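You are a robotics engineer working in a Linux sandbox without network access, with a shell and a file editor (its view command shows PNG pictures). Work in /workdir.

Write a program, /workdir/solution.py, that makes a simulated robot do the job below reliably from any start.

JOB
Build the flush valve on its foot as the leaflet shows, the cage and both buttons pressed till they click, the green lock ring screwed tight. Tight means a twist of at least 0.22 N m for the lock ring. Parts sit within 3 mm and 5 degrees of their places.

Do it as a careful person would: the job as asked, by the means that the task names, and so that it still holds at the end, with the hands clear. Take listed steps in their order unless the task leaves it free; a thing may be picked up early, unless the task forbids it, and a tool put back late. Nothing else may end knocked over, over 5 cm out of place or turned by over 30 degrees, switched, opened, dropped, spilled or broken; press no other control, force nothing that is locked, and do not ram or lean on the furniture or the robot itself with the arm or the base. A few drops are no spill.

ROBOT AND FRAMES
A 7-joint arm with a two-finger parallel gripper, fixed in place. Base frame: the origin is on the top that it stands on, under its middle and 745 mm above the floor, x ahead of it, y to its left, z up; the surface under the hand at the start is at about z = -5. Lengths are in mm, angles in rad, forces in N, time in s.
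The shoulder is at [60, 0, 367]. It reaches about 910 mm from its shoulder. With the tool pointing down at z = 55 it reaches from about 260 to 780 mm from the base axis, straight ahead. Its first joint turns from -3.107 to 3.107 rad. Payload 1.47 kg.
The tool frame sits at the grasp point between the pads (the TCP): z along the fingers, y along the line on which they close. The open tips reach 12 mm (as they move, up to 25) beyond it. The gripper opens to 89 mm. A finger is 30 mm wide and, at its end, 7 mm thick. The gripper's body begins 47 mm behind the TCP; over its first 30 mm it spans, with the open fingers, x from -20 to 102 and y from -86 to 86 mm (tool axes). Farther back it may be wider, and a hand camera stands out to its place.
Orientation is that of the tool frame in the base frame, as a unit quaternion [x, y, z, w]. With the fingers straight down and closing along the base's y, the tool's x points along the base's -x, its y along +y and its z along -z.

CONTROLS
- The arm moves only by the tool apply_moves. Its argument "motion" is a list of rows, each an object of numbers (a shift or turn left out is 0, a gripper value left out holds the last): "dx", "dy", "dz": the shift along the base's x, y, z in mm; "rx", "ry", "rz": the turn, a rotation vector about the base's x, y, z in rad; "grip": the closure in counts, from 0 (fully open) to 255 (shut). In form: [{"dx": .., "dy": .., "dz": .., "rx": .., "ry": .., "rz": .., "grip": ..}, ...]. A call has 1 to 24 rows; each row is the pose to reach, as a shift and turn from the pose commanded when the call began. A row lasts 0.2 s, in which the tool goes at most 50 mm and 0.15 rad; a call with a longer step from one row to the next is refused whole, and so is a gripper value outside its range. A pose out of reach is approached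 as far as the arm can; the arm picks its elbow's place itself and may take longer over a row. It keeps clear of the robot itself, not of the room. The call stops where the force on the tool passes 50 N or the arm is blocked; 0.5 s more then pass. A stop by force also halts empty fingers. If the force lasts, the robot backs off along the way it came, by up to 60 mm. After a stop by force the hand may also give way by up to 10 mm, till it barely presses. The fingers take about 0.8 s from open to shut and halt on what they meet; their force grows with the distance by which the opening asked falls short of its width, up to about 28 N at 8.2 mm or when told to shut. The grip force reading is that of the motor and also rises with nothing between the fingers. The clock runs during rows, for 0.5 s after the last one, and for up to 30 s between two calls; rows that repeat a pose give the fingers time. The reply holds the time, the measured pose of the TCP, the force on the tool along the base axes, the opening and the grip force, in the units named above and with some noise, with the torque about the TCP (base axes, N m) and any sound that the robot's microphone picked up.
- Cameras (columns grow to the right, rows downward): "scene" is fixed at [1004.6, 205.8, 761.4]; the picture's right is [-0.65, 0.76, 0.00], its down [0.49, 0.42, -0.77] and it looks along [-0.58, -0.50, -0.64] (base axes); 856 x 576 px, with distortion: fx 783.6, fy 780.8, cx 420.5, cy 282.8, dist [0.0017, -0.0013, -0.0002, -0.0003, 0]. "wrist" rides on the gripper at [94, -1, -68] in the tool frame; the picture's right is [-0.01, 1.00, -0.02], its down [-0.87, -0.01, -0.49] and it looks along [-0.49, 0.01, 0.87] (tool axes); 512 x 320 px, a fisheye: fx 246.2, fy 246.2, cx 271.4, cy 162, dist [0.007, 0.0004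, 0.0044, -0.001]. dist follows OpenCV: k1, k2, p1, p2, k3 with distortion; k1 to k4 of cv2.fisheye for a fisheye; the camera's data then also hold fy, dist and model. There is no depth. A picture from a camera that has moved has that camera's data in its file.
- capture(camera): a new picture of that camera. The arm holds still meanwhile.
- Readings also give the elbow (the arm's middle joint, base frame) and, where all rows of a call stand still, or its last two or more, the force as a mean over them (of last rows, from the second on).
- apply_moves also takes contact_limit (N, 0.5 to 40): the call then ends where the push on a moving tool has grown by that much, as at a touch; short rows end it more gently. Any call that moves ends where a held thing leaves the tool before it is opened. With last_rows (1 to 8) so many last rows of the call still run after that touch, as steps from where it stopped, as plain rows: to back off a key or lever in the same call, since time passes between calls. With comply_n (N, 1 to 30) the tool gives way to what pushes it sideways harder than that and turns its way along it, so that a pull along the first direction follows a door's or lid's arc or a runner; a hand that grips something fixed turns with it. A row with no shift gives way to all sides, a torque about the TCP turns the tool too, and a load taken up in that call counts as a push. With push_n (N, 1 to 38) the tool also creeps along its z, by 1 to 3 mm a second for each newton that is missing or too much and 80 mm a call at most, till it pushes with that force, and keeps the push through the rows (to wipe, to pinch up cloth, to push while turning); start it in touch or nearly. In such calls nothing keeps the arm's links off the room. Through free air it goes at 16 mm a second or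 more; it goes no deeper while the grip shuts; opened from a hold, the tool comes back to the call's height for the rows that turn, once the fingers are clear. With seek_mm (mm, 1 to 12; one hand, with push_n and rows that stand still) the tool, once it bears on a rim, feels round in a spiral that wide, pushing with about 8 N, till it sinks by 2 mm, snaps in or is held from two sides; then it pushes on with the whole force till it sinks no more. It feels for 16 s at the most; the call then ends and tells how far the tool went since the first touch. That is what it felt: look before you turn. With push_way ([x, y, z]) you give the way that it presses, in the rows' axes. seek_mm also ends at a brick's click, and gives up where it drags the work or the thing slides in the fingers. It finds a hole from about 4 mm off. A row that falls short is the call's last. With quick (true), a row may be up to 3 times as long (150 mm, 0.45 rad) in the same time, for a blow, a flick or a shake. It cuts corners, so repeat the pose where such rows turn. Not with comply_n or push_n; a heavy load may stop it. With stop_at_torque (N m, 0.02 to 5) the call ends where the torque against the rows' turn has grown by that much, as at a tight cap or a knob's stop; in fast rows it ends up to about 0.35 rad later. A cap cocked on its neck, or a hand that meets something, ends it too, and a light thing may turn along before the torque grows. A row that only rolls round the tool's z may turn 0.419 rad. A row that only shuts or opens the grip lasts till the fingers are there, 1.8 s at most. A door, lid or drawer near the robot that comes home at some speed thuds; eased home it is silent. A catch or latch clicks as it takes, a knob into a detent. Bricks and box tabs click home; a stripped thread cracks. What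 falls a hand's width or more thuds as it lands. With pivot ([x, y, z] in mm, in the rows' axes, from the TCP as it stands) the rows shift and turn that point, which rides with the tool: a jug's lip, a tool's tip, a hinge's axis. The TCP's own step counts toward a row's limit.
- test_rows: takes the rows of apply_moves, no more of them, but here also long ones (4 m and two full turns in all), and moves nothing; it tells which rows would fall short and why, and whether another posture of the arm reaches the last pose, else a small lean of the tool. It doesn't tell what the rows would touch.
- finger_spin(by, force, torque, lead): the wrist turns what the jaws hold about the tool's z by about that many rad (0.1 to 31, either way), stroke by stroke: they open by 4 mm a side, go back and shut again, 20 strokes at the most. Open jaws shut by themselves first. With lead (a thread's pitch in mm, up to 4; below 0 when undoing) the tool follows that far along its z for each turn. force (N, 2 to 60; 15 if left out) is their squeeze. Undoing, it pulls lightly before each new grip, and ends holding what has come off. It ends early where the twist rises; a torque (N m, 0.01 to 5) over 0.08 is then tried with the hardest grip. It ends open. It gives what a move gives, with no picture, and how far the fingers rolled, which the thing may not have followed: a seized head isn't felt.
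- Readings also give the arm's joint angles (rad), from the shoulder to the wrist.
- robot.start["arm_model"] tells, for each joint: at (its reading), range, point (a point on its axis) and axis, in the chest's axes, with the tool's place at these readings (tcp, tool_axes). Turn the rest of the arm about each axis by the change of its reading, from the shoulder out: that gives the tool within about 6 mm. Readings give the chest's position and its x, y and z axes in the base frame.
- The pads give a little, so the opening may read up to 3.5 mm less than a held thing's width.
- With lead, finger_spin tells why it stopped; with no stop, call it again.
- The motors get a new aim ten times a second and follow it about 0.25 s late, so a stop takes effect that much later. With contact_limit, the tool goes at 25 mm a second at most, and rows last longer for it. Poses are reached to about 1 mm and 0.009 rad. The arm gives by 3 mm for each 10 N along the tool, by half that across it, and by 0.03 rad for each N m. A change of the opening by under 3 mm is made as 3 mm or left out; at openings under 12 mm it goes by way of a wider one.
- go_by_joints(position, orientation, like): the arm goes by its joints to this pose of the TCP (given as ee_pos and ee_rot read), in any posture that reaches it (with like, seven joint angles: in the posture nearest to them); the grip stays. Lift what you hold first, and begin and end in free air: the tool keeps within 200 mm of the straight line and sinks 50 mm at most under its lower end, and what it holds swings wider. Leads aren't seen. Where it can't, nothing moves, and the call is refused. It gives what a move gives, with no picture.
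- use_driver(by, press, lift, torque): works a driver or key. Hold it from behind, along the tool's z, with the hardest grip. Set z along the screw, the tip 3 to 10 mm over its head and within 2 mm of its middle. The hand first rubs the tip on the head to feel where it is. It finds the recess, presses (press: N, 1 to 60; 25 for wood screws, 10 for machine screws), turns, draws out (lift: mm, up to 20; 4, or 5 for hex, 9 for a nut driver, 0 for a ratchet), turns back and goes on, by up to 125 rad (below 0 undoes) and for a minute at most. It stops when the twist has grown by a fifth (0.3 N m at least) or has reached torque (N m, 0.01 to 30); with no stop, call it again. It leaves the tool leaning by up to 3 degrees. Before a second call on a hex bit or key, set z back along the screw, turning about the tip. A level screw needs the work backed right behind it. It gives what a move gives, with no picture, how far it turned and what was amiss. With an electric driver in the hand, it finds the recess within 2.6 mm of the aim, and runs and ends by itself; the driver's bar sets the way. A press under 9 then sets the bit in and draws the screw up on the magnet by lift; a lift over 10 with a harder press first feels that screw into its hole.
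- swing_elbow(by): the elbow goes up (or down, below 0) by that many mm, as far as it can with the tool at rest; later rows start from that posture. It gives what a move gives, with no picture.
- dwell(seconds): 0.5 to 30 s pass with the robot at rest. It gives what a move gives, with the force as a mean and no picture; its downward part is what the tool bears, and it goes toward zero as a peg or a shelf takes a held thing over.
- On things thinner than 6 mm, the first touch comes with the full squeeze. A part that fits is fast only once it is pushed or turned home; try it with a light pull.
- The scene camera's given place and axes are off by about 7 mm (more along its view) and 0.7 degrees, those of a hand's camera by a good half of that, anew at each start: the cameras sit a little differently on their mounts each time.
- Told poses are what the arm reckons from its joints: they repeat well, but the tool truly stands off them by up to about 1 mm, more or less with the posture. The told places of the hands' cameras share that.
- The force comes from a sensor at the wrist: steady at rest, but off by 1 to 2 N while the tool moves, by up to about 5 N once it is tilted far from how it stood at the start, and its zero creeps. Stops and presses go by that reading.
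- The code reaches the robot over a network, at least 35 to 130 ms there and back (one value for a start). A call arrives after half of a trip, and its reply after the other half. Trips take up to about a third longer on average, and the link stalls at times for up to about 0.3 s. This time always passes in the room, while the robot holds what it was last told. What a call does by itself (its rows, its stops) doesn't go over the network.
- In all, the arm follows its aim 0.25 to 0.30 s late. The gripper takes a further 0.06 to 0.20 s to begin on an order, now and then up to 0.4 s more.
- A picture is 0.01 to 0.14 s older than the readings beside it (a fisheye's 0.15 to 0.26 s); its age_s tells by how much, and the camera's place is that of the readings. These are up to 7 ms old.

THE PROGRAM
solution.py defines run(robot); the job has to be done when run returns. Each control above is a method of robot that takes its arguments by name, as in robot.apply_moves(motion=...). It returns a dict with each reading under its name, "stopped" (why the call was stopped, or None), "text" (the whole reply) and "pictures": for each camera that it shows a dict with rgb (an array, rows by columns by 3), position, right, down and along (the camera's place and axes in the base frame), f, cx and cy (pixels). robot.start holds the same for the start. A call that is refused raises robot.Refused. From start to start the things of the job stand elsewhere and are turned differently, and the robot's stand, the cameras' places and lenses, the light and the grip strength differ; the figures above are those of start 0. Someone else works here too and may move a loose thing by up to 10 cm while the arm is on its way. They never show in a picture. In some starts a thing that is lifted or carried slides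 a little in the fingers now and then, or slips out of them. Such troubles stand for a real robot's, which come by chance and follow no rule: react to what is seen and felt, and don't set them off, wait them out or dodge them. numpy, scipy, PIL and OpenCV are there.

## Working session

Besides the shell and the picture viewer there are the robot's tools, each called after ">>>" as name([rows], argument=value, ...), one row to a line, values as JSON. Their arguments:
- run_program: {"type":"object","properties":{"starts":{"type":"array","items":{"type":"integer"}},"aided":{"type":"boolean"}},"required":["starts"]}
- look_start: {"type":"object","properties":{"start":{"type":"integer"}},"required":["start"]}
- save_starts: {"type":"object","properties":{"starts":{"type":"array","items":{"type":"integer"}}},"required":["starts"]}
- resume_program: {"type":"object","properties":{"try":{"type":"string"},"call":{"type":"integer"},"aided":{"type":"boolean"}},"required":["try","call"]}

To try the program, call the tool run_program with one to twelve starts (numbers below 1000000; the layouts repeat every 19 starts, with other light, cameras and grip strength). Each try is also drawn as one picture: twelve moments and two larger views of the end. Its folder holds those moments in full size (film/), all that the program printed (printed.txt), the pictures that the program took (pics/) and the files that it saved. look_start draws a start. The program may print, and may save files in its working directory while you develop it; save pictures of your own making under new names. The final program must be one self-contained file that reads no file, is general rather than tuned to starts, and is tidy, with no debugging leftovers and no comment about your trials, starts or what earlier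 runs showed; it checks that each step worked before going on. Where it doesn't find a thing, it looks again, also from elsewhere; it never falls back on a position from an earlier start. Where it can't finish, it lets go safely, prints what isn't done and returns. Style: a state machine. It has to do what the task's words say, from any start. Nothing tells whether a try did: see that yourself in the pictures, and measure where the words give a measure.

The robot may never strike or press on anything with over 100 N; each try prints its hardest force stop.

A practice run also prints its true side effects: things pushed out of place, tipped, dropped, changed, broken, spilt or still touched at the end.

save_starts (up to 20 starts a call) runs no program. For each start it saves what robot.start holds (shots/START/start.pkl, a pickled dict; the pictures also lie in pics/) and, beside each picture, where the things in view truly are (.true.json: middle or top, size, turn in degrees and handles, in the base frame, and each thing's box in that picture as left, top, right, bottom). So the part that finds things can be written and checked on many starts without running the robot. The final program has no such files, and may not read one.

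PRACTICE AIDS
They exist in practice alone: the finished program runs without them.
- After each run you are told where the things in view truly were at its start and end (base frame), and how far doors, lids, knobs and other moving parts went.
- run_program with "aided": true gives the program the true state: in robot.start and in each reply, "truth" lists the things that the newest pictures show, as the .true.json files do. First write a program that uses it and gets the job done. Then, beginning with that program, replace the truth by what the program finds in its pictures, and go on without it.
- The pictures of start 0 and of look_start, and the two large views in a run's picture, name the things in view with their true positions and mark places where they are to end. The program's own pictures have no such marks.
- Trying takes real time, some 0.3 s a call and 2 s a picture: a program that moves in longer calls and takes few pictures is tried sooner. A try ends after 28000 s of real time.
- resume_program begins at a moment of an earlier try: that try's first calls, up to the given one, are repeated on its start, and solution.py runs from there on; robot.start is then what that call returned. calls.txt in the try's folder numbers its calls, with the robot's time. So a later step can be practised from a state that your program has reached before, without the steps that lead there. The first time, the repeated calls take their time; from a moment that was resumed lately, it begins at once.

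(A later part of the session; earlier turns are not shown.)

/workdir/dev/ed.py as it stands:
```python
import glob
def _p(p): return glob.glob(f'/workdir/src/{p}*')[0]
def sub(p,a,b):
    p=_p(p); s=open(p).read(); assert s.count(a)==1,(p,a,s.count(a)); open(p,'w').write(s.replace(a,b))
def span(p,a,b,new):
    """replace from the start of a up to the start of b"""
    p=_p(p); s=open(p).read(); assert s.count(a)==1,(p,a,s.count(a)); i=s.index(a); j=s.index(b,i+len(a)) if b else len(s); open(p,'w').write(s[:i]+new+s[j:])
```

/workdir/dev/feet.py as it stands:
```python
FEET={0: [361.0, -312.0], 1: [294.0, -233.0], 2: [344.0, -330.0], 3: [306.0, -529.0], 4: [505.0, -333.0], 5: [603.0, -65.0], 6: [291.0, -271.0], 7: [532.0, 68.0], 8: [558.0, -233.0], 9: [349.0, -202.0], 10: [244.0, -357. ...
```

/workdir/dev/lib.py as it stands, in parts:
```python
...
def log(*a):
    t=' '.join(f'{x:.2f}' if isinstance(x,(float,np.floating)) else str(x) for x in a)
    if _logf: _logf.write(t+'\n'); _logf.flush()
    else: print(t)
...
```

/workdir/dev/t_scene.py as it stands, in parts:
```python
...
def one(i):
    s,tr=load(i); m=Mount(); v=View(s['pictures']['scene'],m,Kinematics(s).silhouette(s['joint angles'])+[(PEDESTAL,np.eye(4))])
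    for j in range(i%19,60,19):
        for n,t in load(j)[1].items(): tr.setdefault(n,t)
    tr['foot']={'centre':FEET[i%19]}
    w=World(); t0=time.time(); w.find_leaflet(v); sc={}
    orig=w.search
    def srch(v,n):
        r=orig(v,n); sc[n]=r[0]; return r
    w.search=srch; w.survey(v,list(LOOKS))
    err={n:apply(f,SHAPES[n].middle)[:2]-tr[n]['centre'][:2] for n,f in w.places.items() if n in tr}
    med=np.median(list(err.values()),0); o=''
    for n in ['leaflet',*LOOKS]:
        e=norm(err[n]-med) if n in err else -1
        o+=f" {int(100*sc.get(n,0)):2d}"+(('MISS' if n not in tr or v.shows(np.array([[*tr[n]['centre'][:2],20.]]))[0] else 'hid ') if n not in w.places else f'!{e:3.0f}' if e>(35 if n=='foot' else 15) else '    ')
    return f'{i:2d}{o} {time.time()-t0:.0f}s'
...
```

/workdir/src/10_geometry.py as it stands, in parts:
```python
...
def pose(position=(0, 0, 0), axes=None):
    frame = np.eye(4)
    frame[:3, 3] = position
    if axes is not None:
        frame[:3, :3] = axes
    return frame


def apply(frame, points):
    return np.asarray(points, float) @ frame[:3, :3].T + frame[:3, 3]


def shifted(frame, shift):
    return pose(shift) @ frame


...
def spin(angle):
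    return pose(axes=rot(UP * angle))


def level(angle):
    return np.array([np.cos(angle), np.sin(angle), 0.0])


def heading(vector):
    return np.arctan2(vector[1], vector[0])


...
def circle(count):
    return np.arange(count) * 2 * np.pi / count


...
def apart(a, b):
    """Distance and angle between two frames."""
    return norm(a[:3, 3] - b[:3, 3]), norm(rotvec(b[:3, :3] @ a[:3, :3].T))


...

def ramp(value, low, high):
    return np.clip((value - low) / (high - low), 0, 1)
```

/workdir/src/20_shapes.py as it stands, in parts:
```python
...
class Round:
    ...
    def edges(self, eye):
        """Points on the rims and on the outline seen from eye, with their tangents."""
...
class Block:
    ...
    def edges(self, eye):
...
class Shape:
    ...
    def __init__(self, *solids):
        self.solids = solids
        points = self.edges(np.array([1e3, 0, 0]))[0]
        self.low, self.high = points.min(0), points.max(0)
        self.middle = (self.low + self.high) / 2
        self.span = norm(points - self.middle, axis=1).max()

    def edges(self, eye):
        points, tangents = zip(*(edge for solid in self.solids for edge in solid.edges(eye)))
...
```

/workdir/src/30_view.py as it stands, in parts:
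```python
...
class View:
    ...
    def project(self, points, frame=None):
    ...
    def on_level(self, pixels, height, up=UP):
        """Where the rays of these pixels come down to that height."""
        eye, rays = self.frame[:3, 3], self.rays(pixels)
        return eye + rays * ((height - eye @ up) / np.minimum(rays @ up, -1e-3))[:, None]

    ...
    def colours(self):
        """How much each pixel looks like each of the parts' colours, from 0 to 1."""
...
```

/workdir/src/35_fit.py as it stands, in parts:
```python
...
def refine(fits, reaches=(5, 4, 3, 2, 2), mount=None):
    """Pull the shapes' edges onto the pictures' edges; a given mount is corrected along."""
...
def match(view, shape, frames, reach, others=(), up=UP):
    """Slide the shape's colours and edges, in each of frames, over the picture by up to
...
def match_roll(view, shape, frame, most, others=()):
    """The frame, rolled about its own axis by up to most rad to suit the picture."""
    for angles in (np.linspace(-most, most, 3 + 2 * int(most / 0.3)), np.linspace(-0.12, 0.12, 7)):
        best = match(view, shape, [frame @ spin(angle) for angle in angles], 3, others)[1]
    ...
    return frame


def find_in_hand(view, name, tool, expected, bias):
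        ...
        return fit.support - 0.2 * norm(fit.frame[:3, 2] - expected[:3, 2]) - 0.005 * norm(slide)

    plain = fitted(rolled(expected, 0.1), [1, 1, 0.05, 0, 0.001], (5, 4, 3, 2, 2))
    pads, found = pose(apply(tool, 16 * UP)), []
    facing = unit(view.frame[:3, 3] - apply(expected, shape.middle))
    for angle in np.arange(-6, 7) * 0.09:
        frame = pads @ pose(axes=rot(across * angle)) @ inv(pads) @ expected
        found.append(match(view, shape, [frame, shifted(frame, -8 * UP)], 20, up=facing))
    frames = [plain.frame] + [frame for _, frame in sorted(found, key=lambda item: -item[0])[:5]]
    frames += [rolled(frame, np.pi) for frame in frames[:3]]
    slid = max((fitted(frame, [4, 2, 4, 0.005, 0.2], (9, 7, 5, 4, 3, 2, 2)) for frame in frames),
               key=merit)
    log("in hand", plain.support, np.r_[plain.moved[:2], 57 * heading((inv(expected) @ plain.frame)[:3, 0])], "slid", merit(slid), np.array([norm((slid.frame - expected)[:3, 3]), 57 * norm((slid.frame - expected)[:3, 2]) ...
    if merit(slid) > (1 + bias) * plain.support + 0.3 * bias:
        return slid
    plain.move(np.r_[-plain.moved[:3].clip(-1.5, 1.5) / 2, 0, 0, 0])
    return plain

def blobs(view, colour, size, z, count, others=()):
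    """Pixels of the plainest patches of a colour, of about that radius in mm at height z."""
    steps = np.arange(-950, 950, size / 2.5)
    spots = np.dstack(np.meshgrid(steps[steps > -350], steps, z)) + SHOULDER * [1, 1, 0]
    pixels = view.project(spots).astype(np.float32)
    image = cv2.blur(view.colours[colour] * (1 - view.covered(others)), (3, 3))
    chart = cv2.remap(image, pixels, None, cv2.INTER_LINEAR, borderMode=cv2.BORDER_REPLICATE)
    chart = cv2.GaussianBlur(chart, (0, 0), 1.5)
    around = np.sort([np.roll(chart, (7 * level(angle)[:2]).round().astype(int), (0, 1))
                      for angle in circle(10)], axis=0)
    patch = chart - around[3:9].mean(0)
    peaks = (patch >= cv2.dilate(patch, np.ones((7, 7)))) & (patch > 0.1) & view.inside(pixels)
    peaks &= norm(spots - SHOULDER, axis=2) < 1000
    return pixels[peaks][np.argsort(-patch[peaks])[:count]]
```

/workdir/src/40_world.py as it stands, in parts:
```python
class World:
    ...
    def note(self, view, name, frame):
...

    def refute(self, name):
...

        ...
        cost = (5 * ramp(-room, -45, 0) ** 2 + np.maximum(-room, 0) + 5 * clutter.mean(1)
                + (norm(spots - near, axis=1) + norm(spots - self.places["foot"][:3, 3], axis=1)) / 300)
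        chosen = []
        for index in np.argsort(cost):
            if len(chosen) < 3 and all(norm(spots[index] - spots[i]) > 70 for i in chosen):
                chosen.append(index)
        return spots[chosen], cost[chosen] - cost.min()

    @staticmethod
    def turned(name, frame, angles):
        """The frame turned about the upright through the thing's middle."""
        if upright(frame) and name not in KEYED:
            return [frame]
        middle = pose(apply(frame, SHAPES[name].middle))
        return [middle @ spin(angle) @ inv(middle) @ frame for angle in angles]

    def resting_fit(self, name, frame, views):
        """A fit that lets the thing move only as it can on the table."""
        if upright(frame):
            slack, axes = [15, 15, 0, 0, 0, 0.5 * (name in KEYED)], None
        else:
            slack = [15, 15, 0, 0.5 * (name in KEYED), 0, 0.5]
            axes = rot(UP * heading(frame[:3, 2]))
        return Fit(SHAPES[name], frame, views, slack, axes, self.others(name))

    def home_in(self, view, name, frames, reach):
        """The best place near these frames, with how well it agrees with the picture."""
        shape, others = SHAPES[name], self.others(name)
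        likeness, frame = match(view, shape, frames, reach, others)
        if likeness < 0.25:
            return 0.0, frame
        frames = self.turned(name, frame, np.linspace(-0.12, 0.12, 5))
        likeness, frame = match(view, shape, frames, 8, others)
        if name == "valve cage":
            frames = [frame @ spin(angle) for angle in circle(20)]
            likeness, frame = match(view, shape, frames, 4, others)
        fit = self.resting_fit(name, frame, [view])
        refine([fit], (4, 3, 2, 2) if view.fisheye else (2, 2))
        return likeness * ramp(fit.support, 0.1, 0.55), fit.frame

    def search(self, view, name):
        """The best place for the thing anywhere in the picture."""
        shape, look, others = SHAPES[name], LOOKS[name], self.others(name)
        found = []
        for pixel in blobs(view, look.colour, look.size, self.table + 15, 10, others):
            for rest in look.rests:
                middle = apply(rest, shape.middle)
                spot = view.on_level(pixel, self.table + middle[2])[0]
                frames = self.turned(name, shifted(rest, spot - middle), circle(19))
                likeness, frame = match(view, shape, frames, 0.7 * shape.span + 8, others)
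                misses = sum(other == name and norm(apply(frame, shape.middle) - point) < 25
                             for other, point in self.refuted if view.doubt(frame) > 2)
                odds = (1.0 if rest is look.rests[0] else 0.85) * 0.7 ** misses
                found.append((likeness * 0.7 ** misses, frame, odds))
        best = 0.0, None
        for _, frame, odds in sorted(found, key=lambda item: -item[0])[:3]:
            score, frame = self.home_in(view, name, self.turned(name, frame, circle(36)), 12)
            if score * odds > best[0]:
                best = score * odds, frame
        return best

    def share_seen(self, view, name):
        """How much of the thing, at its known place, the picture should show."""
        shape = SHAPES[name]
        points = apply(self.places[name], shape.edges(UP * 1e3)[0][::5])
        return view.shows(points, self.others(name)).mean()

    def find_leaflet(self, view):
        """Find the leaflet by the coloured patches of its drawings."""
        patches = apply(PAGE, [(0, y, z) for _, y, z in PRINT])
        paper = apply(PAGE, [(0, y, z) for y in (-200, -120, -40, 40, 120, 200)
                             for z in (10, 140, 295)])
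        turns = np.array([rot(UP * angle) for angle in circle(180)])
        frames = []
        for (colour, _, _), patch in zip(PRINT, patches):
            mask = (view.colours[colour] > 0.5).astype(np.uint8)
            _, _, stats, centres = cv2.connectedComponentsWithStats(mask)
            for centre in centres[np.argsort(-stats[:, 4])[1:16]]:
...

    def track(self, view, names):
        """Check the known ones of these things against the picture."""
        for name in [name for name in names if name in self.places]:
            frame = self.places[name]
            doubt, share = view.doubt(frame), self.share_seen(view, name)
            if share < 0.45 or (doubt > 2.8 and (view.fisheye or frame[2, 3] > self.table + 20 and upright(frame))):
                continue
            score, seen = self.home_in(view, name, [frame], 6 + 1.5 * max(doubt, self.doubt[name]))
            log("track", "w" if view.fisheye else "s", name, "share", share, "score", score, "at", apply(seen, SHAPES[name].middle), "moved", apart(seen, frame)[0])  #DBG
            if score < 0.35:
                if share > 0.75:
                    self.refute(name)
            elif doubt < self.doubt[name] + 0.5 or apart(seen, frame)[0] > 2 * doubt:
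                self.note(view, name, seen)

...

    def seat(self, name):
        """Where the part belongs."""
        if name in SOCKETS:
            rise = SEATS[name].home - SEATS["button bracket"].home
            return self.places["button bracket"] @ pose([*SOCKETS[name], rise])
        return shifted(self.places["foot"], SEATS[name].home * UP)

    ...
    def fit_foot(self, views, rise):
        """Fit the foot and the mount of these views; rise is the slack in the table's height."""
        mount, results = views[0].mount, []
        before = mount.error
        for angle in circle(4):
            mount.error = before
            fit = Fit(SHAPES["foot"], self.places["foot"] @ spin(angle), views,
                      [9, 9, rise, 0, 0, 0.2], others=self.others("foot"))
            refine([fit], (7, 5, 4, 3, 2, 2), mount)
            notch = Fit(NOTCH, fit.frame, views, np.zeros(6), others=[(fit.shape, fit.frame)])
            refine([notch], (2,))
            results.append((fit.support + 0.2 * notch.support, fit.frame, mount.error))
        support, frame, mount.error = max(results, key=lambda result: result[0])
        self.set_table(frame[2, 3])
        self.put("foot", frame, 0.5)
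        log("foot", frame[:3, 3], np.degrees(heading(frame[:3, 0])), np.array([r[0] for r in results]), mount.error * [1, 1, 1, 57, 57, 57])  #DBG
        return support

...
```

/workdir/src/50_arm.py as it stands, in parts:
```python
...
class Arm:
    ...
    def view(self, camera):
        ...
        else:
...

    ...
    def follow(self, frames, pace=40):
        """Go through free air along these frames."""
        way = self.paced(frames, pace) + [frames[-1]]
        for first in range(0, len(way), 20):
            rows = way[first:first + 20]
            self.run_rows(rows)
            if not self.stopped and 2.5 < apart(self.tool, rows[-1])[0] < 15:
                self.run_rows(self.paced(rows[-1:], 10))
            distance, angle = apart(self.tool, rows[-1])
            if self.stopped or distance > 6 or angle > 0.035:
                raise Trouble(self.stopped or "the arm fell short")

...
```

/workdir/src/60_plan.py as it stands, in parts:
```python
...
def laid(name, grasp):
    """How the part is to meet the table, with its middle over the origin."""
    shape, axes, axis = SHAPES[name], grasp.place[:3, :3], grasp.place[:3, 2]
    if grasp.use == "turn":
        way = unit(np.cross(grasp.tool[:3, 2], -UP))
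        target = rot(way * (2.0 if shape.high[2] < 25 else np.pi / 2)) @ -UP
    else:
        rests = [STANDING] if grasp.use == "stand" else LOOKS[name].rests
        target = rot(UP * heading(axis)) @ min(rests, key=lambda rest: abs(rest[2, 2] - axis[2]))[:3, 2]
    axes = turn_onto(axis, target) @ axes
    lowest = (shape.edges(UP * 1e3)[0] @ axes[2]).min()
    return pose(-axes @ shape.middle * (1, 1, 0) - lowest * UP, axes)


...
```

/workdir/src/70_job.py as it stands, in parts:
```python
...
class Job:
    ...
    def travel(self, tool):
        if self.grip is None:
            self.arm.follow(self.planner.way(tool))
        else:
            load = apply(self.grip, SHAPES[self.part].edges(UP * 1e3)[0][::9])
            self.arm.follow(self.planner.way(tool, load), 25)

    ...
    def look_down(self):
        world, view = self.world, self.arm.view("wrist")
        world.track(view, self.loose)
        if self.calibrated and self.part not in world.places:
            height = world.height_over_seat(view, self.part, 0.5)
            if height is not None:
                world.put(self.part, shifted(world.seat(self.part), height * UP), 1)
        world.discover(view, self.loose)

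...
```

```bash
cd /workdir && cat > dev/e1.py <<'EOF'
from ed import *
span('40','''    @staticmethod
    def turned''','    def share_seen','''    @staticmethod
    def turned(name, frame, angles):
        """The frame turned about the upright through the thing's middle."""
        if abs(frame[2, 2]) > 0.999 and name not in KEYED:
            return [frame]
        middle = pose(apply(frame, SHAPES[name].middle))
        return [middle @ spin(angle) @ inv(middle) @ frame for angle in angles]

    @staticmethod
    def propped(view, name, frame, rise):
        """Ways to lie on or against something that look much like frame in the picture."""
        middle = apply(frame, SHAPES[name].middle)
        spot = view.on_level(view.project(middle), middle[2] + rise)[0]
        return [pose(spot, rot(tilt * level(angle))) @ pose(-middle) @ frame
                for tilt, angle in [(0, 0), *itertools.product((0.3, 0.6), circle(8))]]

    def lies_flat(self, name, frame):
        """Whether the thing rests on the table alone."""
        return any(abs(rest[2, 2] - frame[2, 2]) < 0.002
                   and abs(self.table + rest[2, 3] - frame[2, 3]) < 2 for rest in LOOKS[name].rests)

    def home_in(self, view, name, frames, reach):
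        """How well the best place near these frames agrees with the picture, and that place."""
        shape, others = SHAPES[name], self.others(name)
        likeness, frame = match(view, shape, frames, reach, others)
        if likeness < 0.25:
            return 0.0, frame
        if name == "valve cage":
            frame = match_roll(view, shape, frame, np.pi, others)
        frames = self.turned(name, frame, np.linspace(-0.12, 0.12, 7))
        likeness, frame = match(view, shape, frames, 8, others)
        free, roll = not self.lies_flat(name, frame), 0.05 * (name in KEYED)
        turns = [0.1 * free, 0.1 * free, roll] if abs(frame[2, 2]) > 0.7 else [roll, 0.1 * free, 0.5]
        fit = Fit(shape, frame, [view], [15, 15, 5 * free, *turns],
                  rot(UP * heading(frame[:3, 2])), others)
        refine([fit], (6, 5) * free + (4, 3, 2, 2) if view.fisheye else (2, 2))
        return likeness * ramp(fit.support, 0.15, 0.85) ** 0.7 * 0.9 ** free, fit.frame

    def search(self, view, name, pixels):
        """The best place for the thing near any of these pixels, in any way that it may rest."""
        shape, rests, found = SHAPES[name], LOOKS[name].rests, []
        for pixel, rest in itertools.product(pixels, rests):
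            middle = apply(rest, shape.middle)
            spot = view.on_level(pixel, self.table + middle[2])[0]
            frames = self.turned(name, shifted(rest, spot - middle), circle(19))
            likeness, frame = match(view, shape, frames, 0.7 * shape.span + 8, self.others(name))
            misses = sum(other == name and norm(apply(frame, shape.middle) - point) < 25
                         for other, point in self.refuted)
            odds = 0.75 ** misses * 0.88 ** (rest is not rests[0]) if view.doubt(frame) > 2 else 1
            found.append((likeness * odds, frame, odds))
        results = [(0.0, None)]
        for likeness, frame, odds in sorted(found, key=first, reverse=True)[:3]:
            score, frame = self.home_in(view, name, self.turned(name, frame, circle(36)), 12)
            results.append((score * odds, frame))
            if (name in SEATS and likeness > max(0.4, 0.7 * max(results, key=first)[0])
                    and score < 0.85 and self.gap(apply(frame, shape.points)[None], 0, [name]) < 3):
                for rise in (7, 18, 30):
                    score, seen = self.home_in(view, name, self.propped(view, name, frame, rise), 12)
                    results.append((score * odds, seen))
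        return max(results, key=first)

''')
sub('40','''        shape = SHAPES[name]
        points = apply(self.places[name], shape.edges(UP * 1e3)[0][::5])
''','''        points = apply(self.places[name], SHAPES[name].points)
''')
span('40','    def track','    def seat','''    def track(self, view, names, target=None):
        """Check the known ones of these things against the picture, the target most closely."""
        for name in [name for name in names if name in self.places]:
            frame = self.places[name]
            doubt, share = view.doubt(frame), self.share_seen(view, name)
            if share < 0.45 or (doubt > 2.8 and (view.fisheye or not self.lies_flat(name, frame))):
                continue
            best = self.home_in(view, name, [frame], 6 + 1.5 * max(doubt, self.doubt[name]))
            was = best[0]  #DBG
            if name == target or (best[0] < 0.5 and share > 0.75):
                score, seen = self.search(view, name, [view.project(apply(frame, SHAPES[name].middle))])
                best = max(best, (score - 0.03, seen), key=first)
            score, seen = best
            log("track", "w" if view.fisheye else "s", name, "share", share, "was", was, "score", score, "at", apply(seen, SHAPES[name].middle), "up", seen[2, 2], "moved", apart(seen, frame)[0])  #DBG
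            if score < 0.25:
                if share > 0.75:
                    self.refute(name)
            elif doubt < self.doubt[name] + 0.5 or apart(seen, frame)[0] > 2 * doubt:
                self.note(view, name, seen)

    def discover(self, view, names):
        """Look for those of these things whose place is unknown, the plainest first."""
        missing = [name for name in names if name not in self.places]
        for needed in (0.65, 0.45):
            for name in list(missing):
                pixels = blobs(view, LOOKS[name], self.table + 15, self.others(name))
                score, frame = self.search(view, name, pixels)
                if score < 0.4 or (view.fisheye and view.doubt(frame) > 4.5):
                    missing.remove(name)
                elif score > needed:
                    log("found", "w" if view.fisheye else "s", name, score, apply(frame, SHAPES[name].middle), frame[2, 2])  #DBG
                    missing.remove(name)
                    self.note(view, name, frame)

''')
sub('35','''def blobs(view, colour, size, z, count, others=()):
    """Pixels of the plainest patches of a colour, of about that radius in mm at height z."""
    steps = np.arange(-950, 950, size / 2.5)''','''def blobs(view, look, z, others):
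    """Pixels of the ten plainest patches at height z that have a thing's colour and size."""
    steps = np.arange(-950, 950, look.size / 2.5)''')
sub('35','view.colours[colour] * (1 - view.covered','view.colours[look.colour] * (1 - view.covered')
sub('35','[:count]]','[:10]]')
sub('35','sorted(found, key=lambda item: -item[0])[:5]','sorted(found, key=first, reverse=True)[:5]')
sub('40','max(results, key=lambda result: result[0])','max(results, key=first)')
sub('20','''        self.span = norm(points - self.middle, axis=1).max()
''','''        self.span = norm(points - self.middle, axis=1).max()
        self.points = points[::3]
''')
sub('10','''def ramp(value''','''def first(pair):
    return pair[0]


def ramp(value''')
sub('50','''        for first in range(0, len(way), 20):
            rows = way[first:first + 20]''','''        for start in range(0, len(way), 20):
            rows = way[start:start + 20]''')
sub('70','SHAPES[self.part].edges(UP * 1e3)[0][::9]','SHAPES[self.part].points[::3]')
sub('60','(shape.edges(UP * 1e3)[0] @ axes[2])','(shape.points @ axes[2])')
sub('70','''        world.track(view, self.loose)
        if self.calibrated and''','''        world.track(view, self.loose, self.part)
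        if self.calibrated and''')
EOF
./py e1.py; sed -i 's/def srch(v,n):/def srch(v,n,p):/; s/r=orig(v,n); /r=orig(v,n,p); /; s/w.survey(/w.discover(/; s/if .!. in r or .MISS. in r or .hid. in r: print(r)/print(r) if re.search("!|MISS|hid| [1-5]. ",r[2:]) else 0/' dev/t_scene.py; time ./py t_scene.py 'range(60)'
```

```text
   leaf   foot   seal   float  ring   cage   tube   brack  half   full   stand
found s foot 0.92 [ 297.52 -229.42   30.35] 1.00
found s valve seal 0.89 [399.54 -34.45   2.5 ] 1.00
found s float 0.95 [ 367.79 -129.02    9.  ] 1.00
found s valve cage 0.89 [ 240.21 -329.49   23.61] 0.00
found s overflow tube 0.85 [ 551.22 -150.39   47.25] 1.00
found s half flush button 0.88 [ 616.59 -324.35    1.51] 0.08
found s full flush button 0.92 [ 416.84 -266.88    3.26] 0.13
found s button stand 0.90 [ 534.31 -262.45    8.15] 1.00
found s foot 0.88 [ 343.19 -331.36   30.35] 1.00
found s valve seal 0.90 [ 334.56 -431.62    2.5 ] 1.00
found s float 0.95 [ 487.59 -284.35    9.  ] 1.00
found s lock ring 0.97 [ 289.27 -228.01    6.9 ] 1.00
found s valve cage 0.76 [   7.67 -328.94   21.55] 0.00
found s overflow tube 0.91 [ 519.37 -454.55   47.25] 1.00
found s button bracket 0.84 [ 190.81 -208.13    5.  ] 1.00
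found s half flush button 0.85 [ 431.17 -430.17    1.51] 0.08
found s full flush button 0.90 [ 649.91 -173.75    3.26] 0.13
found s button stand 0.88 [ 687.31 -392.26    8.15] 1.00
found s foot 0.93 [ 505.96 -331.56   30.35] 1.00
found s valve seal 0.98 [ 725.44 -217.35    2.5 ] 1.00
found s float 0.97 [ 267.12 -378.39    9.  ] 1.00
found s lock ring 0.97 [ 595.34 -202.99    6.9 ] 1.00
found s valve cage 0.90 [ 304.82 -207.53   21.46] 0.00
found s overflow tube 0.91 [ 661.61 -346.34   47.25] 1.00
found s button bracket 0.93 [ 492.54 -204.94    5.  ] 1.00
found s half flush button 0.89 [ 397.9  -338.      1.51] 0.08
found s full flush button 0.88 [ 620.7  -261.3     3.26] 0.13
found s button stand 0.93 [ 826.29 -325.62    8.15] 1.00
found s foot 0.82 [ 292.06 -268.48   30.35] 1.00
found s valve seal 0.95 [ 522.89 -214.66    2.5 ] 1.00
found s float 0.96 [294.53 -66.7    9.  ] 1.00
found s lock ring 0.98 [ 389.25 -305.43    6.9 ] 1.00
found s valve cage 0.88 [ 176.61 -282.17   20.87] 0.00
found s overflow tube 0.96 [ 465.8  -294.41   47.25] 1.00
found s button bracket 0.92 [ 154.04 -148.6     5.  ] 1.00
found s half flush button 0.92 [ 439.93 -174.37    1.51] 0.08
found s full flush button 0.87 [ 316.18 -198.08    3.26] 0.13
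found s button stand 0.84 [ 602.69 -375.1     8.15] 1.00
found s foot 0.67 [ 559.77 -233.36   30.35] 1.00
found s valve seal 0.94 [530.6   24.58   2.5 ] 1.00
found s float 0.94 [ 705.07 -194.16    9.  ] 1.00
found s lock ring 0.94 [ 806.4  -140.44    6.9 ] 1.00
found s valve cage 0.76 [ 697.21 -319.37   22.21] 0.00
found s overflow tube 0.97 [ 648.55 -531.04   47.25] 1.00
found s button bracket 0.86 [ 358.78 -119.4     5.  ] 1.00
found s half flush button 0.91 [ 795.35 -355.27    1.51] 0.08
found s full flush button 0.79 [ 511.24 -289.05    3.26] 0.13
found s button stand 0.90 [ 756.95 -496.7     8.15] 1.00
found s foot 0.79 [ 245.52 -354.92   30.35] 1.00
found s valve seal 0.97 [ 442.7  -349.44    2.5 ] 1.00
found s float 0.92 [   9.9  -253.08    9.  ] 1.00
found s lock ring 0.96 [ 187.73 -451.91    6.9 ] 1.00
found s valve cage 0.84 [  59.48 -385.78   21.52] -0.00
found s overflow tube 0.90 [ 373.85 -413.81   47.25] 1.00
found s button bracket 0.90 [ 192.08 -179.88    5.  ] 1.00
found s half flush button 0.88 [ 519.57 -637.5     1.51] 0.08
found s full flush button 0.91 [ 508.2  -241.09    3.26] 0.13
found s button stand 0.89 [ 552.8  -403.98    8.15] 1.00
found s foot 0.91 [346.17 -90.5   30.35] 1.00
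found s valve seal 0.84 [379.16 140.08   2.5 ] 1.00
found s float 0.96 [  98.61 -311.09    9.  ] 1.00
found s lock ring 0.97 [264.68  40.33   6.9 ] 1.00
found s valve cage 0.84 [474.21 -64.21  21.97] -0.00
found s overflow tube 0.89 [207.67 -61.54  47.25] 1.00
found s button bracket 0.86 [ 210.21 -207.15    5.  ] 1.00
found s half flush button 0.76 [462.72 223.48   1.51] 0.08
found s full flush button 0.88 [480.85  59.97   3.26] 0.13
found s button stand 0.89 [650.69 111.18   8.15] 1.00
found s foot 0.84 [ 237.81 -309.58   30.35] 1.00
found s valve seal 0.94 [ 386.9 -379.7    2.5] 1.00
found s float 0.97 [  92.69 -457.58    9.  ] 1.00
found s lock ring 0.96 [ 431.22 -142.22    6.9 ] 1.00
found s valve cage 0.91 [  97.79 -375.6    21.51] -0.00
found s overflow tube 0.84 [ 572.76 -217.53   47.25] 1.00
found s button bracket 0.90 [ 296.32 -114.57    5.  ] 1.00
found s half flush button 0.91 [ 451.66 -262.66    1.51] 0.08
found s full flush button 0.97 [ 471.32 -440.26    3.26] 0.13
found s button stand 0.79 [ 543.97 -305.45    8.15] 1.00
found s foot 0.80 [467.9  198.95  30.35] 1.00
found s valve seal 0.98 [738.95  83.56   2.5 ] 1.00
found s float 0.98 [585.61 118.07   9.  ] 1.00
found s lock ring 0.98 [332.71 176.16   6.9 ] 1.00
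found s valve cage 0.88 [382.85 372.67  22.03] -0.00
found s overflow tube 0.93 [471.37  95.71  47.25] 1.00
found s button bracket 0.89 [221.05 220.76   5.  ] 1.00
found s half flush button 0.91 [733.94 247.12   1.51] 0.08
found s full flush button 0.88 [613.37 288.47   3.26] 0.13
found s button stand 0.90 [813.74 181.86   8.15] 1.00
found s foot 0.91 [ 346.15 -302.66   30.35] 1.00
found s valve seal 0.96 [ 467.95 -298.49    2.5 ] 1.00
found s float 0.96 [ 473.17 -177.51    9.  ] 1.00
found s lock ring 0.97 [ 215.88 -297.33    6.9 ] 1.00
found s valve cage 0.89 [ 205.23 -421.63   21.5 ] 0.00
found s overflow tube 0.92 [ 628.57 -482.06   47.25] 1.00
found s button bracket 0.90 [ 337.26 -104.45    5.  ] 1.00
found s half flush button 0.85 [ 289.56 -216.05    1.51] 0.08
found s full flush button 0.95 [ 742.62 -334.79    3.26] 0.13
found s button stand 0.81 [ 664.37 -408.43    8.15] 1.00
found s foot 0.93 [ 315.66 -241.88   30.35] 1.00
found s valve seal 0.88 [415.02 -44.02   2.5 ] 1.00
found s float 0.96 [ 384.38 -139.59    9.  ] 1.00
found s lock ring 0.97 [ 187.9  -264.35    6.9 ] 1.00
found s valve cage 0.81 [ 258.94 -344.52   23.49] 0.00
found s overflow tube 0.94 [ 569.18 -158.56   47.25] 1.00
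found s button bracket 0.89 [  56.07 -370.72    5.  ] 1.00
found s half flush button 0.91 [ 637.74 -333.1     1.51] 0.08
found s full flush button 0.95 [ 435.97 -277.81    3.26] 0.13
found s button stand 0.90 [ 553.89 -271.9     8.15] 1.00
found s foot 0.69 [ 477.73 -316.75   30.35] 1.00
found s valve seal 0.89 [ 683.95 -206.86    2.5 ] 1.00
found s float 0.95 [ 251.87 -363.05    9.  ] 1.00
found s lock ring 0.96 [ 562.51 -192.97    6.9 ] 1.00
found s valve cage 0.85 [ 290.21 -198.81   21.97] 0.00
found s overflow tube 0.83 [ 625.67 -330.34   47.25] 1.00
found s button bracket 0.86 [ 465.8  -194.91    5.  ] 1.00
found s half flush button 0.81 [ 375.13 -323.48    1.51] 0.08
found s full flush button 0.71 [ 586.78 -249.49    3.26] 0.13
found s button stand 0.66 [ 779.57 -310.62    8.15] 1.00
found s foot 0.95 [592.06 -60.91  30.35] 1.00
found s valve seal 0.97 [ 377.99 -181.3     2.5 ] 1.00
found s float 0.96 [500.46  57.4    9.  ] 1.00
found s lock ring 0.96 [ 595.07 -258.21    6.9 ] 1.00
found s valve cage 0.93 [ 753.22 -124.95   21.51] -0.00
found s overflow tube 0.91 [204.92  93.08  47.25] 1.00
found s button bracket 0.94 [682.26  12.55   5.  ] 1.00
found s half flush button 0.82 [517.17 -14.68   1.51] 0.08
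found s full flush button 0.86 [498.57 251.74   3.26] 0.13
found s button stand 0.80 [357.73 135.66   8.15] 1.00
found s foot 0.72 [530.03  77.71  30.35] 1.00
found s valve seal 0.96 [546.37 244.75   2.5 ] 1.00
found s float 0.96 [617.35 307.99   9.  ] 1.00
found s lock ring 0.96 [271.8  -26.67   6.9 ] 1.00
found s valve cage 0.88 [430.45 161.91  22.06] -0.00
found s overflow tube 0.87 [693.2  120.79  47.25] 1.00
found s button bracket 0.90 [469.52 -27.87   5.  ] 1.00
found s half flush button 0.90 [737.35 288.71   1.51] 0.08
found s full flush button 0.90 [600.4  144.61   3.26] 0.13
found s button stand 0.76 [790.37 252.79   8.15] 1.00
found s foot 0.97 [ 345.25 -201.29   30.35] 1.00
found s float 0.93 [ 458.66 -214.59    9.  ] 1.00
found s lock ring 0.95 [  51.8  -312.12    6.9 ] 1.00
found s valve cage 0.93 [ 219.36 -300.13   21.53] -0.00
found s button bracket 0.88 [316.94 -60.71   5.  ] 1.00
found s full flush button 0.67 [445.44 -85.78   3.26] 0.13
found s button stand 0.89 [ 608.61 -264.63    8.15] 1.00
found s foot 0.90 [ 456.44 -272.99   30.35] 1.00
found s valve seal 0.99 [ 646.14 -410.68    2.5 ] 1.00
found s float 0.97 [ 502.39 -136.42    9.  ] 1.00
found s lock ring 0.97 [ 746.11 -271.18    6.9 ] 1.00found s foot 0.78 [ 363.43 -310.32   30.35] 1.00
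found s valve seal 0.95 [ 485.66 -306.68    2.5 ] 1.00
found s float 0.97 [ 490.06 -183.95    9.  ] 1.00
found s lock ring 0.98 [ 233.9 -305.     6.9] 1.00
found s valve cage 0.86 [ 223.36 -431.12   25.98] -0.00
found s overflow tube 0.92 [ 647.   -494.69   47.25] 1.00
found s button bracket 0.88 [ 354.12 -110.37    5.  ] 1.00
found s half flush button 0.83 [ 306.93 -223.3     1.51] 0.08
found s full flush button 0.95 [ 762.66 -344.12    3.26] 0.13
found s button stand 0.90 [ 683.98 -419.39    8.15] 1.00
found s foot 0.75 [ 292.86 -538.56   30.35] 1.00
found s valve seal 0.90 [ 521.87 -289.09    2.5 ] 1.00
found s float 0.96 [ 311.89 -404.3     9.  ] 1.00
found s lock ring 0.97 [ 419.76 -638.86    6.9 ] 1.00
found s valve cage 0.87 [ 231.88 -684.64   21.51] -0.00
found s overflow tube 0.88 [ 130.53 -478.38   47.25] 1.00
found s button bracket 0.86 [ 425.07 -462.81    5.  ] 1.00
found s full flush button 0.79 [  86.24 -341.46    3.26] 0.13
found s half flush button 0.61 [ 208.39 -376.51    1.51] 0.08
found s button stand 0.63 [ 329.46 -187.73    8.15] 1.00
found s foot 0.90 [603.43 -68.69  30.35] 1.00
found s valve seal 0.97 [ 390.49 -185.25    2.5 ] 1.00
found s float 0.95 [513.59  48.66   9.  ] 1.00
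found s lock ring 0.96 [ 605.22 -262.25    6.9 ] 1.00
found s valve cage 0.90 [ 762.27 -131.99   21.5 ] -0.00
found s overflow tube 0.93 [221.93  86.23  47.25] 1.00
found s button bracket 0.89 [692.96   3.79   5.  ] 1.00
found s half flush button 0.82 [529.52 -22.3    1.51] 0.08
found s full flush button 0.87 [512.87 239.85   3.26] 0.13
found s button stand 0.81 [373.3  126.71   8.15] 1.00
found s valve seal 0.93 [542.15 234.7    2.5 ] 1.00
found s float 0.93 [613.18 300.42   9.  ] 1.00
found s lock ring 0.92 [266.36 -49.44   6.9 ] 1.00
found s valve cage 0.86 [426.06 147.71  21.99] 0.00
found s overflow tube 0.90 [691.24 114.24  47.25] 1.00
found s button bracket 0.89 [467.18 -44.43   5.  ] 1.00
found s half flush button 0.80 [732.43 282.28   1.51] 0.08
found s foot 0.62 [527.32  63.33  30.35] 1.00
found s full flush button 0.73 [596.06 133.46   3.26] 0.13
found s button stand 0.65 [786.41 247.74   8.15] 1.00
found s foot 0.84 [ 349.54 -201.72   30.35] 1.00
found s valve seal 0.95 [512.9  -15.67   2.5 ] 1.00
found s float 0.96 [ 464.1  -215.21    9.  ] 1.00
found s overflow tube 0.89 [ 644.85 -166.32   47.25] 1.00
found s half flush button 0.87 [607.37   1.63   1.51] 0.08
found s full flush button 0.89 [450.7  -85.23   3.26] 0.13
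found s button stand 0.89 [ 615.96 -265.78    8.15] 1.00
found s button bracket 0.54 [317.73 -53.93   5.  ] 1.00
found s foot 0.86 [341.47 368.63  30.35] 1.00
found s valve seal 0.98 [478.75 560.94   2.5 ] 1.00
found s float 0.96 [204.68 414.73   9.  ] 1.00
found s lock ring 0.97 [339.17 660.94   6.9 ] 1.00
found s valve cage 0.88 [382.66 285.67  23.82] 0.00
found s button bracket 0.90 [196.38 309.47   5.  ] 1.00
found s half flush button 0.88 [621.77 512.89   1.51] 0.08
found s full flush button 0.78 [293.83 507.09   3.26] 0.13
found s button stand 0.86 [573.77 595.41   8.15] 1.00
found s overflow tube 0.60 [162.85 472.8   47.25] 1.00
found s foot 0.89 [ 326.58 -185.84   30.35] 1.00
found s valve seal 0.94 [ 473.73 -285.09    2.5 ] 1.00
found s float 0.93 [361.92 -56.54   9.  ] 1.00
found s lock ring 0.95 [ 500.85 -117.17    6.9 ] 1.00
found s valve cage 0.86 [ 142.64 -290.99   21.99] -0.00
found s overflow tube 0.94 [258.81 -42.82  47.25] 1.00
found s button bracket 0.85 [ 205.89 -252.06    5.  ] 1.00
found s half flush button 0.84 [623.05 -35.69   1.51] 0.08
found s full flush button 0.92 [ 591.37 -298.67    3.26] 0.13
found s button stand 0.70 [ 585.59 -227.95    8.15] 1.00
found s foot 0.96 [ 367.78 -268.94   30.35] 1.00
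found s valve seal 0.93 [ 720.78 -449.75    2.5 ] 1.00
found s float 0.94 [ 589.26 -219.93    9.  ] 1.00
found s overflow tube 0.95 [ 648.94 -206.37   47.25] 1.00
found s button bracket 0.93 [467.02 -99.52   5.  ] 1.00
found s half flush button 0.87 [ 707.96 -371.03    1.51] 0.08
found s full flush button 0.95 [ 636.2  -413.91    3.26] 0.13
found s button stand 0.90 [ 601.8  -315.94    8.15] 1.00
found s foot 0.84 [ 319.47 -189.26   30.35] 1.00
found s valve seal 0.92 [ 207.34 -303.83    2.5 ] 1.00
found s float 0.95 [ 717.85 -155.26    9.  ] 1.00
found s overflow tube 0.86 [ 577.88 -144.55   47.25] 1.00
found s button bracket 0.92 [ 443.6  -237.14    5.  ] 1.00
found s half flush button 0.85 [ 508.79 -116.55    1.51] 0.08
found s full flush button 0.91 [434.94 -63.46   3.26] 0.13
found s button stand 0.86 [ 583.63 -255.67    8.15] 1.00
found s foot 0.89 [ 394.99 -139.04   30.35] 1.00
found s valve seal 0.91 [551.05  28.79   2.5 ] 1.00
found s float 0.93 [ 340.05 -313.37    9.  ] 1.00
found s lock ring 0.96 [ 251.42 -134.08    6.9 ] 1.00
found s valve cage 0.72 [ 132.72 -282.35   21.51] -0.00
found s overflow tube 0.73 [480.63 162.48  47.25] 1.00
found s button bracket 0.86 [ 409.32 -260.3     5.  ] 1.00
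found s half flush button 0.86 [712.87 -43.68   1.51] 0.08
found s full flush button 0.88 [ 534.49 -154.83    3.26] 0.13
found s button stand 0.91 [645.31  43.2    8.15] 1.00
found s foot 0.81 [ 321.25 -345.81   30.35] 1.00
found s valve seal 0.95 [ 311.04 -447.69    2.5 ] 1.00
found s float 0.95 [ 467.57 -298.31    9.  ] 1.00
found s lock ring 0.95 [ 266.98 -241.64    6.9 ] 1.00
found s overflow tube 0.90 [ 498.58 -470.04   47.25] 1.00
found s half flush button 0.81 [ 409.41 -445.61    1.51] 0.08
found s full flush button 0.86 [ 632.24 -187.84    3.26] 0.13
found s button stand 0.89 [ 668.97 -406.92    8.15] 1.00
found s valve seal 0.84 [484.38 465.73   2.5 ] 1.00
found s float 0.95 [278.67 357.78   9.  ] 1.00
found s lock ring 0.95 [387.12 131.6    6.9 ] 1.00
found s valve cage 0.91 [200.86  88.4   21.52] -0.00
found s button bracket 0.81 [390.87 301.21   5.  ] 1.00
found s full flush button 0.78 [ 56.46 420.49   3.26] 0.13
found s foot 0.64 [261.63 229.2   30.35] 1.00
found s foot 0.72 [ 318.83 -255.97   30.35] 1.00
found s valve seal 0.91 [ 542.34 -205.54    2.5 ] 1.00
found s float 0.96 [317.45 -59.07   9.  ] 1.00
found s lock ring 0.98 [ 413.54 -292.98    6.9 ] 1.00
found s valve cage 0.78 [ 211.   -270.41   23.4 ] -0.00
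found s overflow tube 0.83 [ 487.02 -283.55   47.25] 1.00
found s button bracket 0.88 [ 183.54 -138.75    5.  ] 1.00
found s half flush button 0.91 [ 461.3  -165.03    1.51] 0.08
found s full flush button 0.80 [ 342.2  -187.61    3.26] 0.13
found s button stand 0.65 [ 622.57 -363.27    8.15] 1.00
found s foot 0.87 [ 543.38 -234.95   30.35] 1.00
found s valve seal 0.93 [509.24  28.51   2.5 ] 1.00
found s float 0.96 [ 691.65 -195.28    9.  ] 1.00
found s lock ring 0.98 [ 794.7  -140.42    6.9 ] 1.00
found s valve cage 0.89 [ 685.88 -321.2    22.  ] 0.00
found s overflow tube 0.93 [ 636.24 -536.29   47.25] 1.00
found s button bracket 0.88 [ 332.82 -118.68    5.  ] 1.00
found s half flush button 0.91 [ 784.76 -358.08    1.51] 0.08
found s full flush button 0.67 [ 492.68 -292.12    3.26] 0.13
found s button stand 0.86 [ 746.29 -500.65    8.15] 1.00
found s foot 0.86 [ 234.99 -343.89   30.35] 1.00
found s valve seal 0.89 [ 432.1  -338.69    2.5 ] 1.00
found s float 0.94 [  -0.11 -242.08    9.  ] 1.00
found s lock ring 0.97 [ 178.16 -440.18    6.9 ] 1.00
found s valve cage 0.91 [  49.51 -374.59   21.56] 0.00
found s overflow tube 0.92 [ 365.21 -402.11   47.25] 1.00
found s half flush button 0.85 [ 507.74 -624.04    1.51] 0.08
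found s full flush button 0.86 [ 498.68 -230.78    3.26] 0.13
found s button stand 0.72 [ 541.57 -392.48    8.15] 1.00
found s button bracket 0.62 [ 184.05 -169.87    5.  ] 1.00
found s foot 0.91 [350.2  -75.74  30.35] 1.00
found s valve seal 0.90 [382.73 149.95   2.5 ] 1.00
found s float 0.95 [ 107.05 -291.42    9.  ] 1.00
found s lock ring 0.97 [270.22  52.1    6.9 ] 1.00
found s valve cage 0.88 [476.59 -50.73  21.95] 0.00
found s overflow tube 0.89 [215.09 -47.48  47.25] 1.00
found s button bracket 0.86 [ 216.86 -190.19    5.  ] 1.00
found s half flush button 0.85 [465.08 231.84   1.51] 0.08
found s full flush button 0.91 [483.13  71.34   3.26] 0.13
found s button stand 0.90 [649.77 121.64   8.15] 1.00
found s foot 0.89 [ 230.88 -313.42   30.35] 1.00
found s valve cage 0.91 [ 373.91 -313.83   23.77] 0.00
found s overflow tube 0.85 [559.38 -94.61  47.25] 1.00
found s button bracket 0.89 [ 398.46 -128.14    5.  ] 1.00
found s half flush button 0.84 [ 598.2  -553.27    1.51] 0.08
found s full flush button 0.83 [ 593.56 -225.62    3.26] 0.13
found s button stand 0.90 [ 679.75 -505.91    8.15] 1.00
found s foot 0.89 [ 338.91 -182.06   30.35] 1.00
found s valve seal 0.95 [ 488.36 -280.98    2.5 ] 1.00
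found s float 0.96 [373.4  -50.95   9.  ] 1.00
found s lock ring 0.97 [ 514.49 -111.07    6.9 ] 1.00
found s half flush button 0.86 [637.79 -27.92   1.51] 0.08
found s full flush button 0.80 [ 607.47 -293.5     3.26] 0.13
found s button stand 0.69 [ 601.82 -222.23    8.15] 1.00
found s valve cage 0.55 [ 155.58 -289.88   20.81] 0.00
found s overflow tube 0.49 [267.55 -38.39  47.25] 1.00
found s button bracket 0.55 [ 220.61 -248.81    5.  ] 1.00
found s foot 0.90 [ 380.73 -285.4    30.35] 1.00
found s valve seal 0.98 [ 731.31 -468.17    2.5 ] 1.00
found s float 0.92 [ 600.82 -237.66    9.  ] 1.00
found s lock ring 0.93 [  34.41 -289.03    6.9 ] 1.00
found s valve cage 0.81 [ 171.51 -271.99   21.48] -0.00
found s button bracket 0.79 [ 481.66 -117.93    5.  ] 1.00
found s half flush button 0.90 [ 717.69 -389.07    1.51] 0.08
found s full flush button 0.91 [ 646.41 -431.21    3.26] 0.13
found s button stand 0.90 [ 611.74 -333.6     8.15] 1.00
found s foot 0.90 [ 315.94 -179.31   30.35] 1.00
found s valve seal 0.93 [ 203.94 -294.19    2.5 ] 1.00
found s float 0.96 [ 710.81 -144.36    9.  ] 1.00
found s valve cage 0.90 [265.7  -29.89  21.44] -0.00
found s overflow tube 0.92 [ 571.64 -134.6    47.25] 1.00
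found s button bracket 0.91 [ 438.3  -226.87    5.  ] 1.00
found s half flush button 0.83 [ 503.45 -107.34    1.51] 0.08
found s full flush button 0.89 [429.41 -54.09   3.26] 0.13
found s button stand 0.84 [ 577.6  -244.07    8.15] 1.00
found s foot 0.92 [ 355.24 -297.48   30.35] 1.00
found s valve seal 0.97 [ 477.31 -294.36    2.5 ] 1.00
found s float 0.96 [ 482.73 -173.2     9.  ] 1.00
found s lock ring 0.97 [ 225.1  -290.79    6.9 ] 1.00
found s valve cage 0.88 [ 214.18 -414.85   21.48] 0.00
found s overflow tube 0.95 [ 636.89 -480.38   47.25] 1.00
found s button bracket 0.91 [347.02 -98.61   5.  ] 1.00
found s half flush button 0.86 [ 298.69 -210.01    1.51] 0.08
found s full flush button 0.97 [ 752.4  -333.78    3.26] 0.13
found s button stand 0.94 [ 673.35 -407.13    8.15] 1.00
found s foot 0.79 [ 362.04 -333.07   30.35] 1.00
found s valve seal 0.91 [ 354.05 -432.63    2.5 ] 1.00
found s float 0.94 [ 503.9  -287.11    9.  ] 1.00
found s lock ring 0.97 [ 309.16 -232.15    6.9 ] 1.00
found s valve cage 0.73 [  35.19 -330.61   21.51] -0.00
found s overflow tube 0.85 [ 535.58 -455.24   47.25] 1.00
found s button bracket 0.84 [ 212.88 -213.07    5.  ] 1.00
found s half flush button 0.82 [ 449.28 -430.41    1.51] 0.08
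found s full flush button 0.86 [ 662.78 -178.41    3.26] 0.13
found s button stand 0.88 [ 700.56 -393.36    8.15] 1.00
found s valve seal 0.89 [ 713.2  -212.96    2.5 ] 1.00
found s float 0.88 [ 269.93 -363.66    9.  ] 1.00
found s lock ring 0.94 [ 588.17 -197.69    6.9 ] 1.00
found s valve cage 0.74 [ 307.82 -198.27   21.46] 0.00
found s overflow tube 0.91 [ 650.19 -336.46   47.25] 1.00
found s button bracket 0.88 [ 489.54 -198.5     5.  ] 1.00
found s half flush button 0.90 [ 396.06 -325.64    1.51] 0.08
found s full flush button 0.76 [ 611.89 -254.23    3.26] 0.13
found s button stand 0.76 [ 809.27 -318.82    8.15] 1.00
found s foot 0.53 [ 500.12 -321.32   30.35] 1.00
found s foot 0.89 [385.89  24.74  30.35] 1.00
found s valve seal 0.97 [510.1  223.03   2.5 ] 1.00
found s float 0.95 [246.38 167.06   9.  ] 1.00
found s lock ring 0.91 [479.95  66.65   6.9 ] 1.00
found s valve cage 0.82 [318.66 -63.58  23.41] 0.00
found s overflow tube 0.84 [525.64 127.8   47.25] 1.00
found s half flush button 0.91 [423.75 193.42   1.51] 0.08
found s full flush button 0.79 [354.33  91.2    3.26] 0.13
found s button stand 0.85 [678.05 166.86   8.15] 1.00
found s button bracket 0.62 [205.35  12.06   5.  ] 1.00
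found s foot 0.85 [ 548.04 -234.99   30.35] 1.00
found s valve seal 0.94 [519.18  27.32   2.5 ] 1.00
found s float 0.96 [ 696.17 -196.16    9.  ] 1.00
found s lock ring 0.97 [ 799.75 -141.99    6.9 ] 1.00
found s valve cage 0.91 [ 688.21 -322.03   22.04] 0.00
found s overflow tube 0.96 [ 635.32 -538.59   47.25] 1.00
found s button bracket 0.89 [ 342.29 -118.05    5.  ] 1.00
found s half flush button 0.94 [ 786.7  -360.04    1.51] 0.08
found s full flush button 0.72 [ 497.04 -291.99    3.26] 0.13
found s button stand 0.90 [ 746.17 -503.88    8.15] 1.00
found s foot 0.81 [ 222.02 -347.36   30.35] 1.00
found s valve seal 0.91 [ 416.62 -341.78    2.5 ] 1.00
found s float 0.97 [ -10.45 -246.99    9.  ] 1.00
found s lock ring 0.96 [ 165.45 -442.89    6.9 ] 1.00
found s valve cage 0.88 [  41.62 -375.68   21.76] -0.00
found s overflow tube 0.92 [ 350.38 -405.32   47.25] 1.00
found s button bracket 0.82 [ 172.42 -174.65    5.  ] 1.00
found s half flush button 0.78 [ 489.35 -623.52    1.51] 0.08
found s full flush button 0.78 [ 483.37 -234.83    3.26] 0.13
found s button stand 0.58 [ 523.59 -394.79    8.15] 1.00
found s foot 0.86 [334.36 -73.58  30.35] 1.00
found s valve seal 0.96 [369.56 153.4    2.5 ] 1.00
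found s float 0.95 [  86.1  -289.94    9.  ] 1.00
found s lock ring 0.98 [254.8   55.15   6.9 ] 1.00
found s valve cage 0.88 [462.18 -49.51  21.98] 0.00
found s overflow tube 0.94 [198.02 -45.95  47.25] 1.00
found s button bracket 0.86 [ 198.46 -188.04    5.  ] 1.00
found s half flush button 0.87 [453.34 235.78   1.51] 0.08
found s full flush button 0.89 [469.77  73.76   3.26] 0.13
found s button stand 0.87 [638.19 123.24   8.15] 1.00
found s foot 0.92 [ 246.66 -314.61   30.35] 1.00
found s valve seal 0.97 [ 395.83 -388.78    2.5 ] 1.00
found s float 0.96 [ 102.89 -460.64    9.  ] 1.00
found s lock ring 0.96 [ 441.26 -148.81    6.9 ] 1.00
found s valve cage 0.93 [ 107.64 -378.75   21.54] 0.00
found s overflow tube 0.94 [ 582.1  -227.64   47.25] 1.00
found s button bracket 0.91 [ 306.88 -119.15    5.  ] 1.00
found s half flush button 0.94 [ 461.   -271.35    1.51] 0.08
found s full flush button 0.98 [ 479.97 -452.04    3.26] 0.13
found s button stand 0.88 [ 553.93 -317.15    8.15] 1.00
found s foot 0.91 [414.19  30.11  30.35] 1.00
found s valve seal 0.99 [687.03 142.8    2.5 ] 1.00
found s float 0.95 [554.67  57.25   9.  ] 1.00
found s lock ring 0.97 [334.84 -83.52   6.9 ] 1.00
found s valve cage 0.86 [230.04  92.12  22.04] 0.00
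found s overflow tube 0.93 [490.56 -40.58  47.25] 1.00
found s button bracket 0.89 [ 224.23 -132.58    5.  ] 1.00
found s half flush button 0.88 [566.89 255.09   1.51] 0.08
found s full flush button 0.90 [452.48 197.75   3.26] 0.13
found s button stand 0.82 [669.28 266.71   8.15] 1.00
found s foot 0.89 [ 367.44 -144.46   30.35] 1.00
found s valve seal 0.93 [525.06  25.26   2.5 ] 1.00
found s float 0.92 [ 311.46 -320.31    9.  ] 1.00
found s lock ring 0.96 [ 222.06 -140.14    6.9 ] 1.00
found s valve cage 0.80 [ 101.01 -290.72   21.53] 0.00
found s overflow tube 0.90 [455.49 159.65  47.25] 1.00
found s button bracket 0.86 [ 381.06 -266.24    5.  ] 1.00
found s half flush button 0.82 [687.78 -46.98   1.51] 0.08
found s full flush button 0.91 [ 507.96 -159.79    3.26] 0.13
found s button stand 0.90 [620.23  39.97   8.15] 1.00
found s foot 0.90 [ 311.37 -242.33   30.35] 1.00
found s valve seal 0.93 [411.33 -46.57   2.5 ] 1.00
found s float 0.94 [ 380.23 -141.03    9.  ] 1.00
found s lock ring 0.97 [ 184.59 -264.03    6.9 ] 1.00
found s valve cage 0.90 [ 254.42 -343.24   23.5 ] 0.00
found s overflow tube 0.91 [ 563.16 -160.42   47.25] 1.00
found s button bracket 0.88 [  53.09 -369.14    5.  ] 1.00
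found s half flush button 0.88 [ 630.42 -334.32    1.51] 0.08
found s full flush button 0.96 [ 430.5  -278.7     3.26] 0.13
found s button stand 0.94 [ 547.62 -273.04    8.15] 1.00
 1  0     92     88     94     11hid  89     84      6hid  88     92     90     13s
 5  0     90     96     94     96     90     93     89     82     86     80!269 14s
 9  0     83     95     96     34hid   8hid  89     53     87     89     89     16s
15  0     95     93     94     10hid  20hid  95     92     87     95     89     13s
16  0!182 79     97     98     97     88     92     88     90     88     90     16s
17  0     84     92     94     24hid  19hid  85     92     85     91     86     13s
21  0     81     94     94     95     27hid  90     18hid  81     85     88     13s
22  0     63!785 84     94     95     91     24hid  81      0hid  78     20hid  19s
24  0     94     96     96     96     92     91     94     81     86     79!271 17s
28  0     96      0hid  92     95     92     28hid  87      0hid  66     89     14s
30  0!748 90!642 99     97     96     90     84     88     84     83     89     17s
32  0     88     95     96     96     55     49     54     85     80     69     25s
34  0hid  89     97     92     92     80     31hid  78     89     90     89     14s
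35  0     95!163 97     94     85     14hid  94     18hid  88     91     89     12s
36  0     89     92     95     11hid  90     92     90     83     88     84     14s
42  0     52     89     88     93     74     90     88     89     75     76     11s
43  0     81!265 93     95     26hid  85     88     89     84     90     83     13s
44  0!400 89!329 96     95     90     82     84     61     90     79     85!548 18s
45  0     85     95     94     94     63     90     23hid  86     87     79     13s
48  0     81     90     96     95     88     92     82     77     77     58     13s
49  0     87     93     97     98     88     93     92      0hid  60      0MISS 11s
53  0     85     99     89      9hid  73! 16 90     91     91     98     84     14s
54  0     90!161 98     95     97     86     92     89     87     90     81     14s
55  0     82     57     94     38hid  89     91     91     86     88     69     14s
57  0     84     88      0hid  96     94     71      0hid  86     83     58     13s
59  0     81     94     96     97     15hid  81     87     86     84     89     14s
real	7m17.487s
user	14m27.499s
sys	0m0.359s
```

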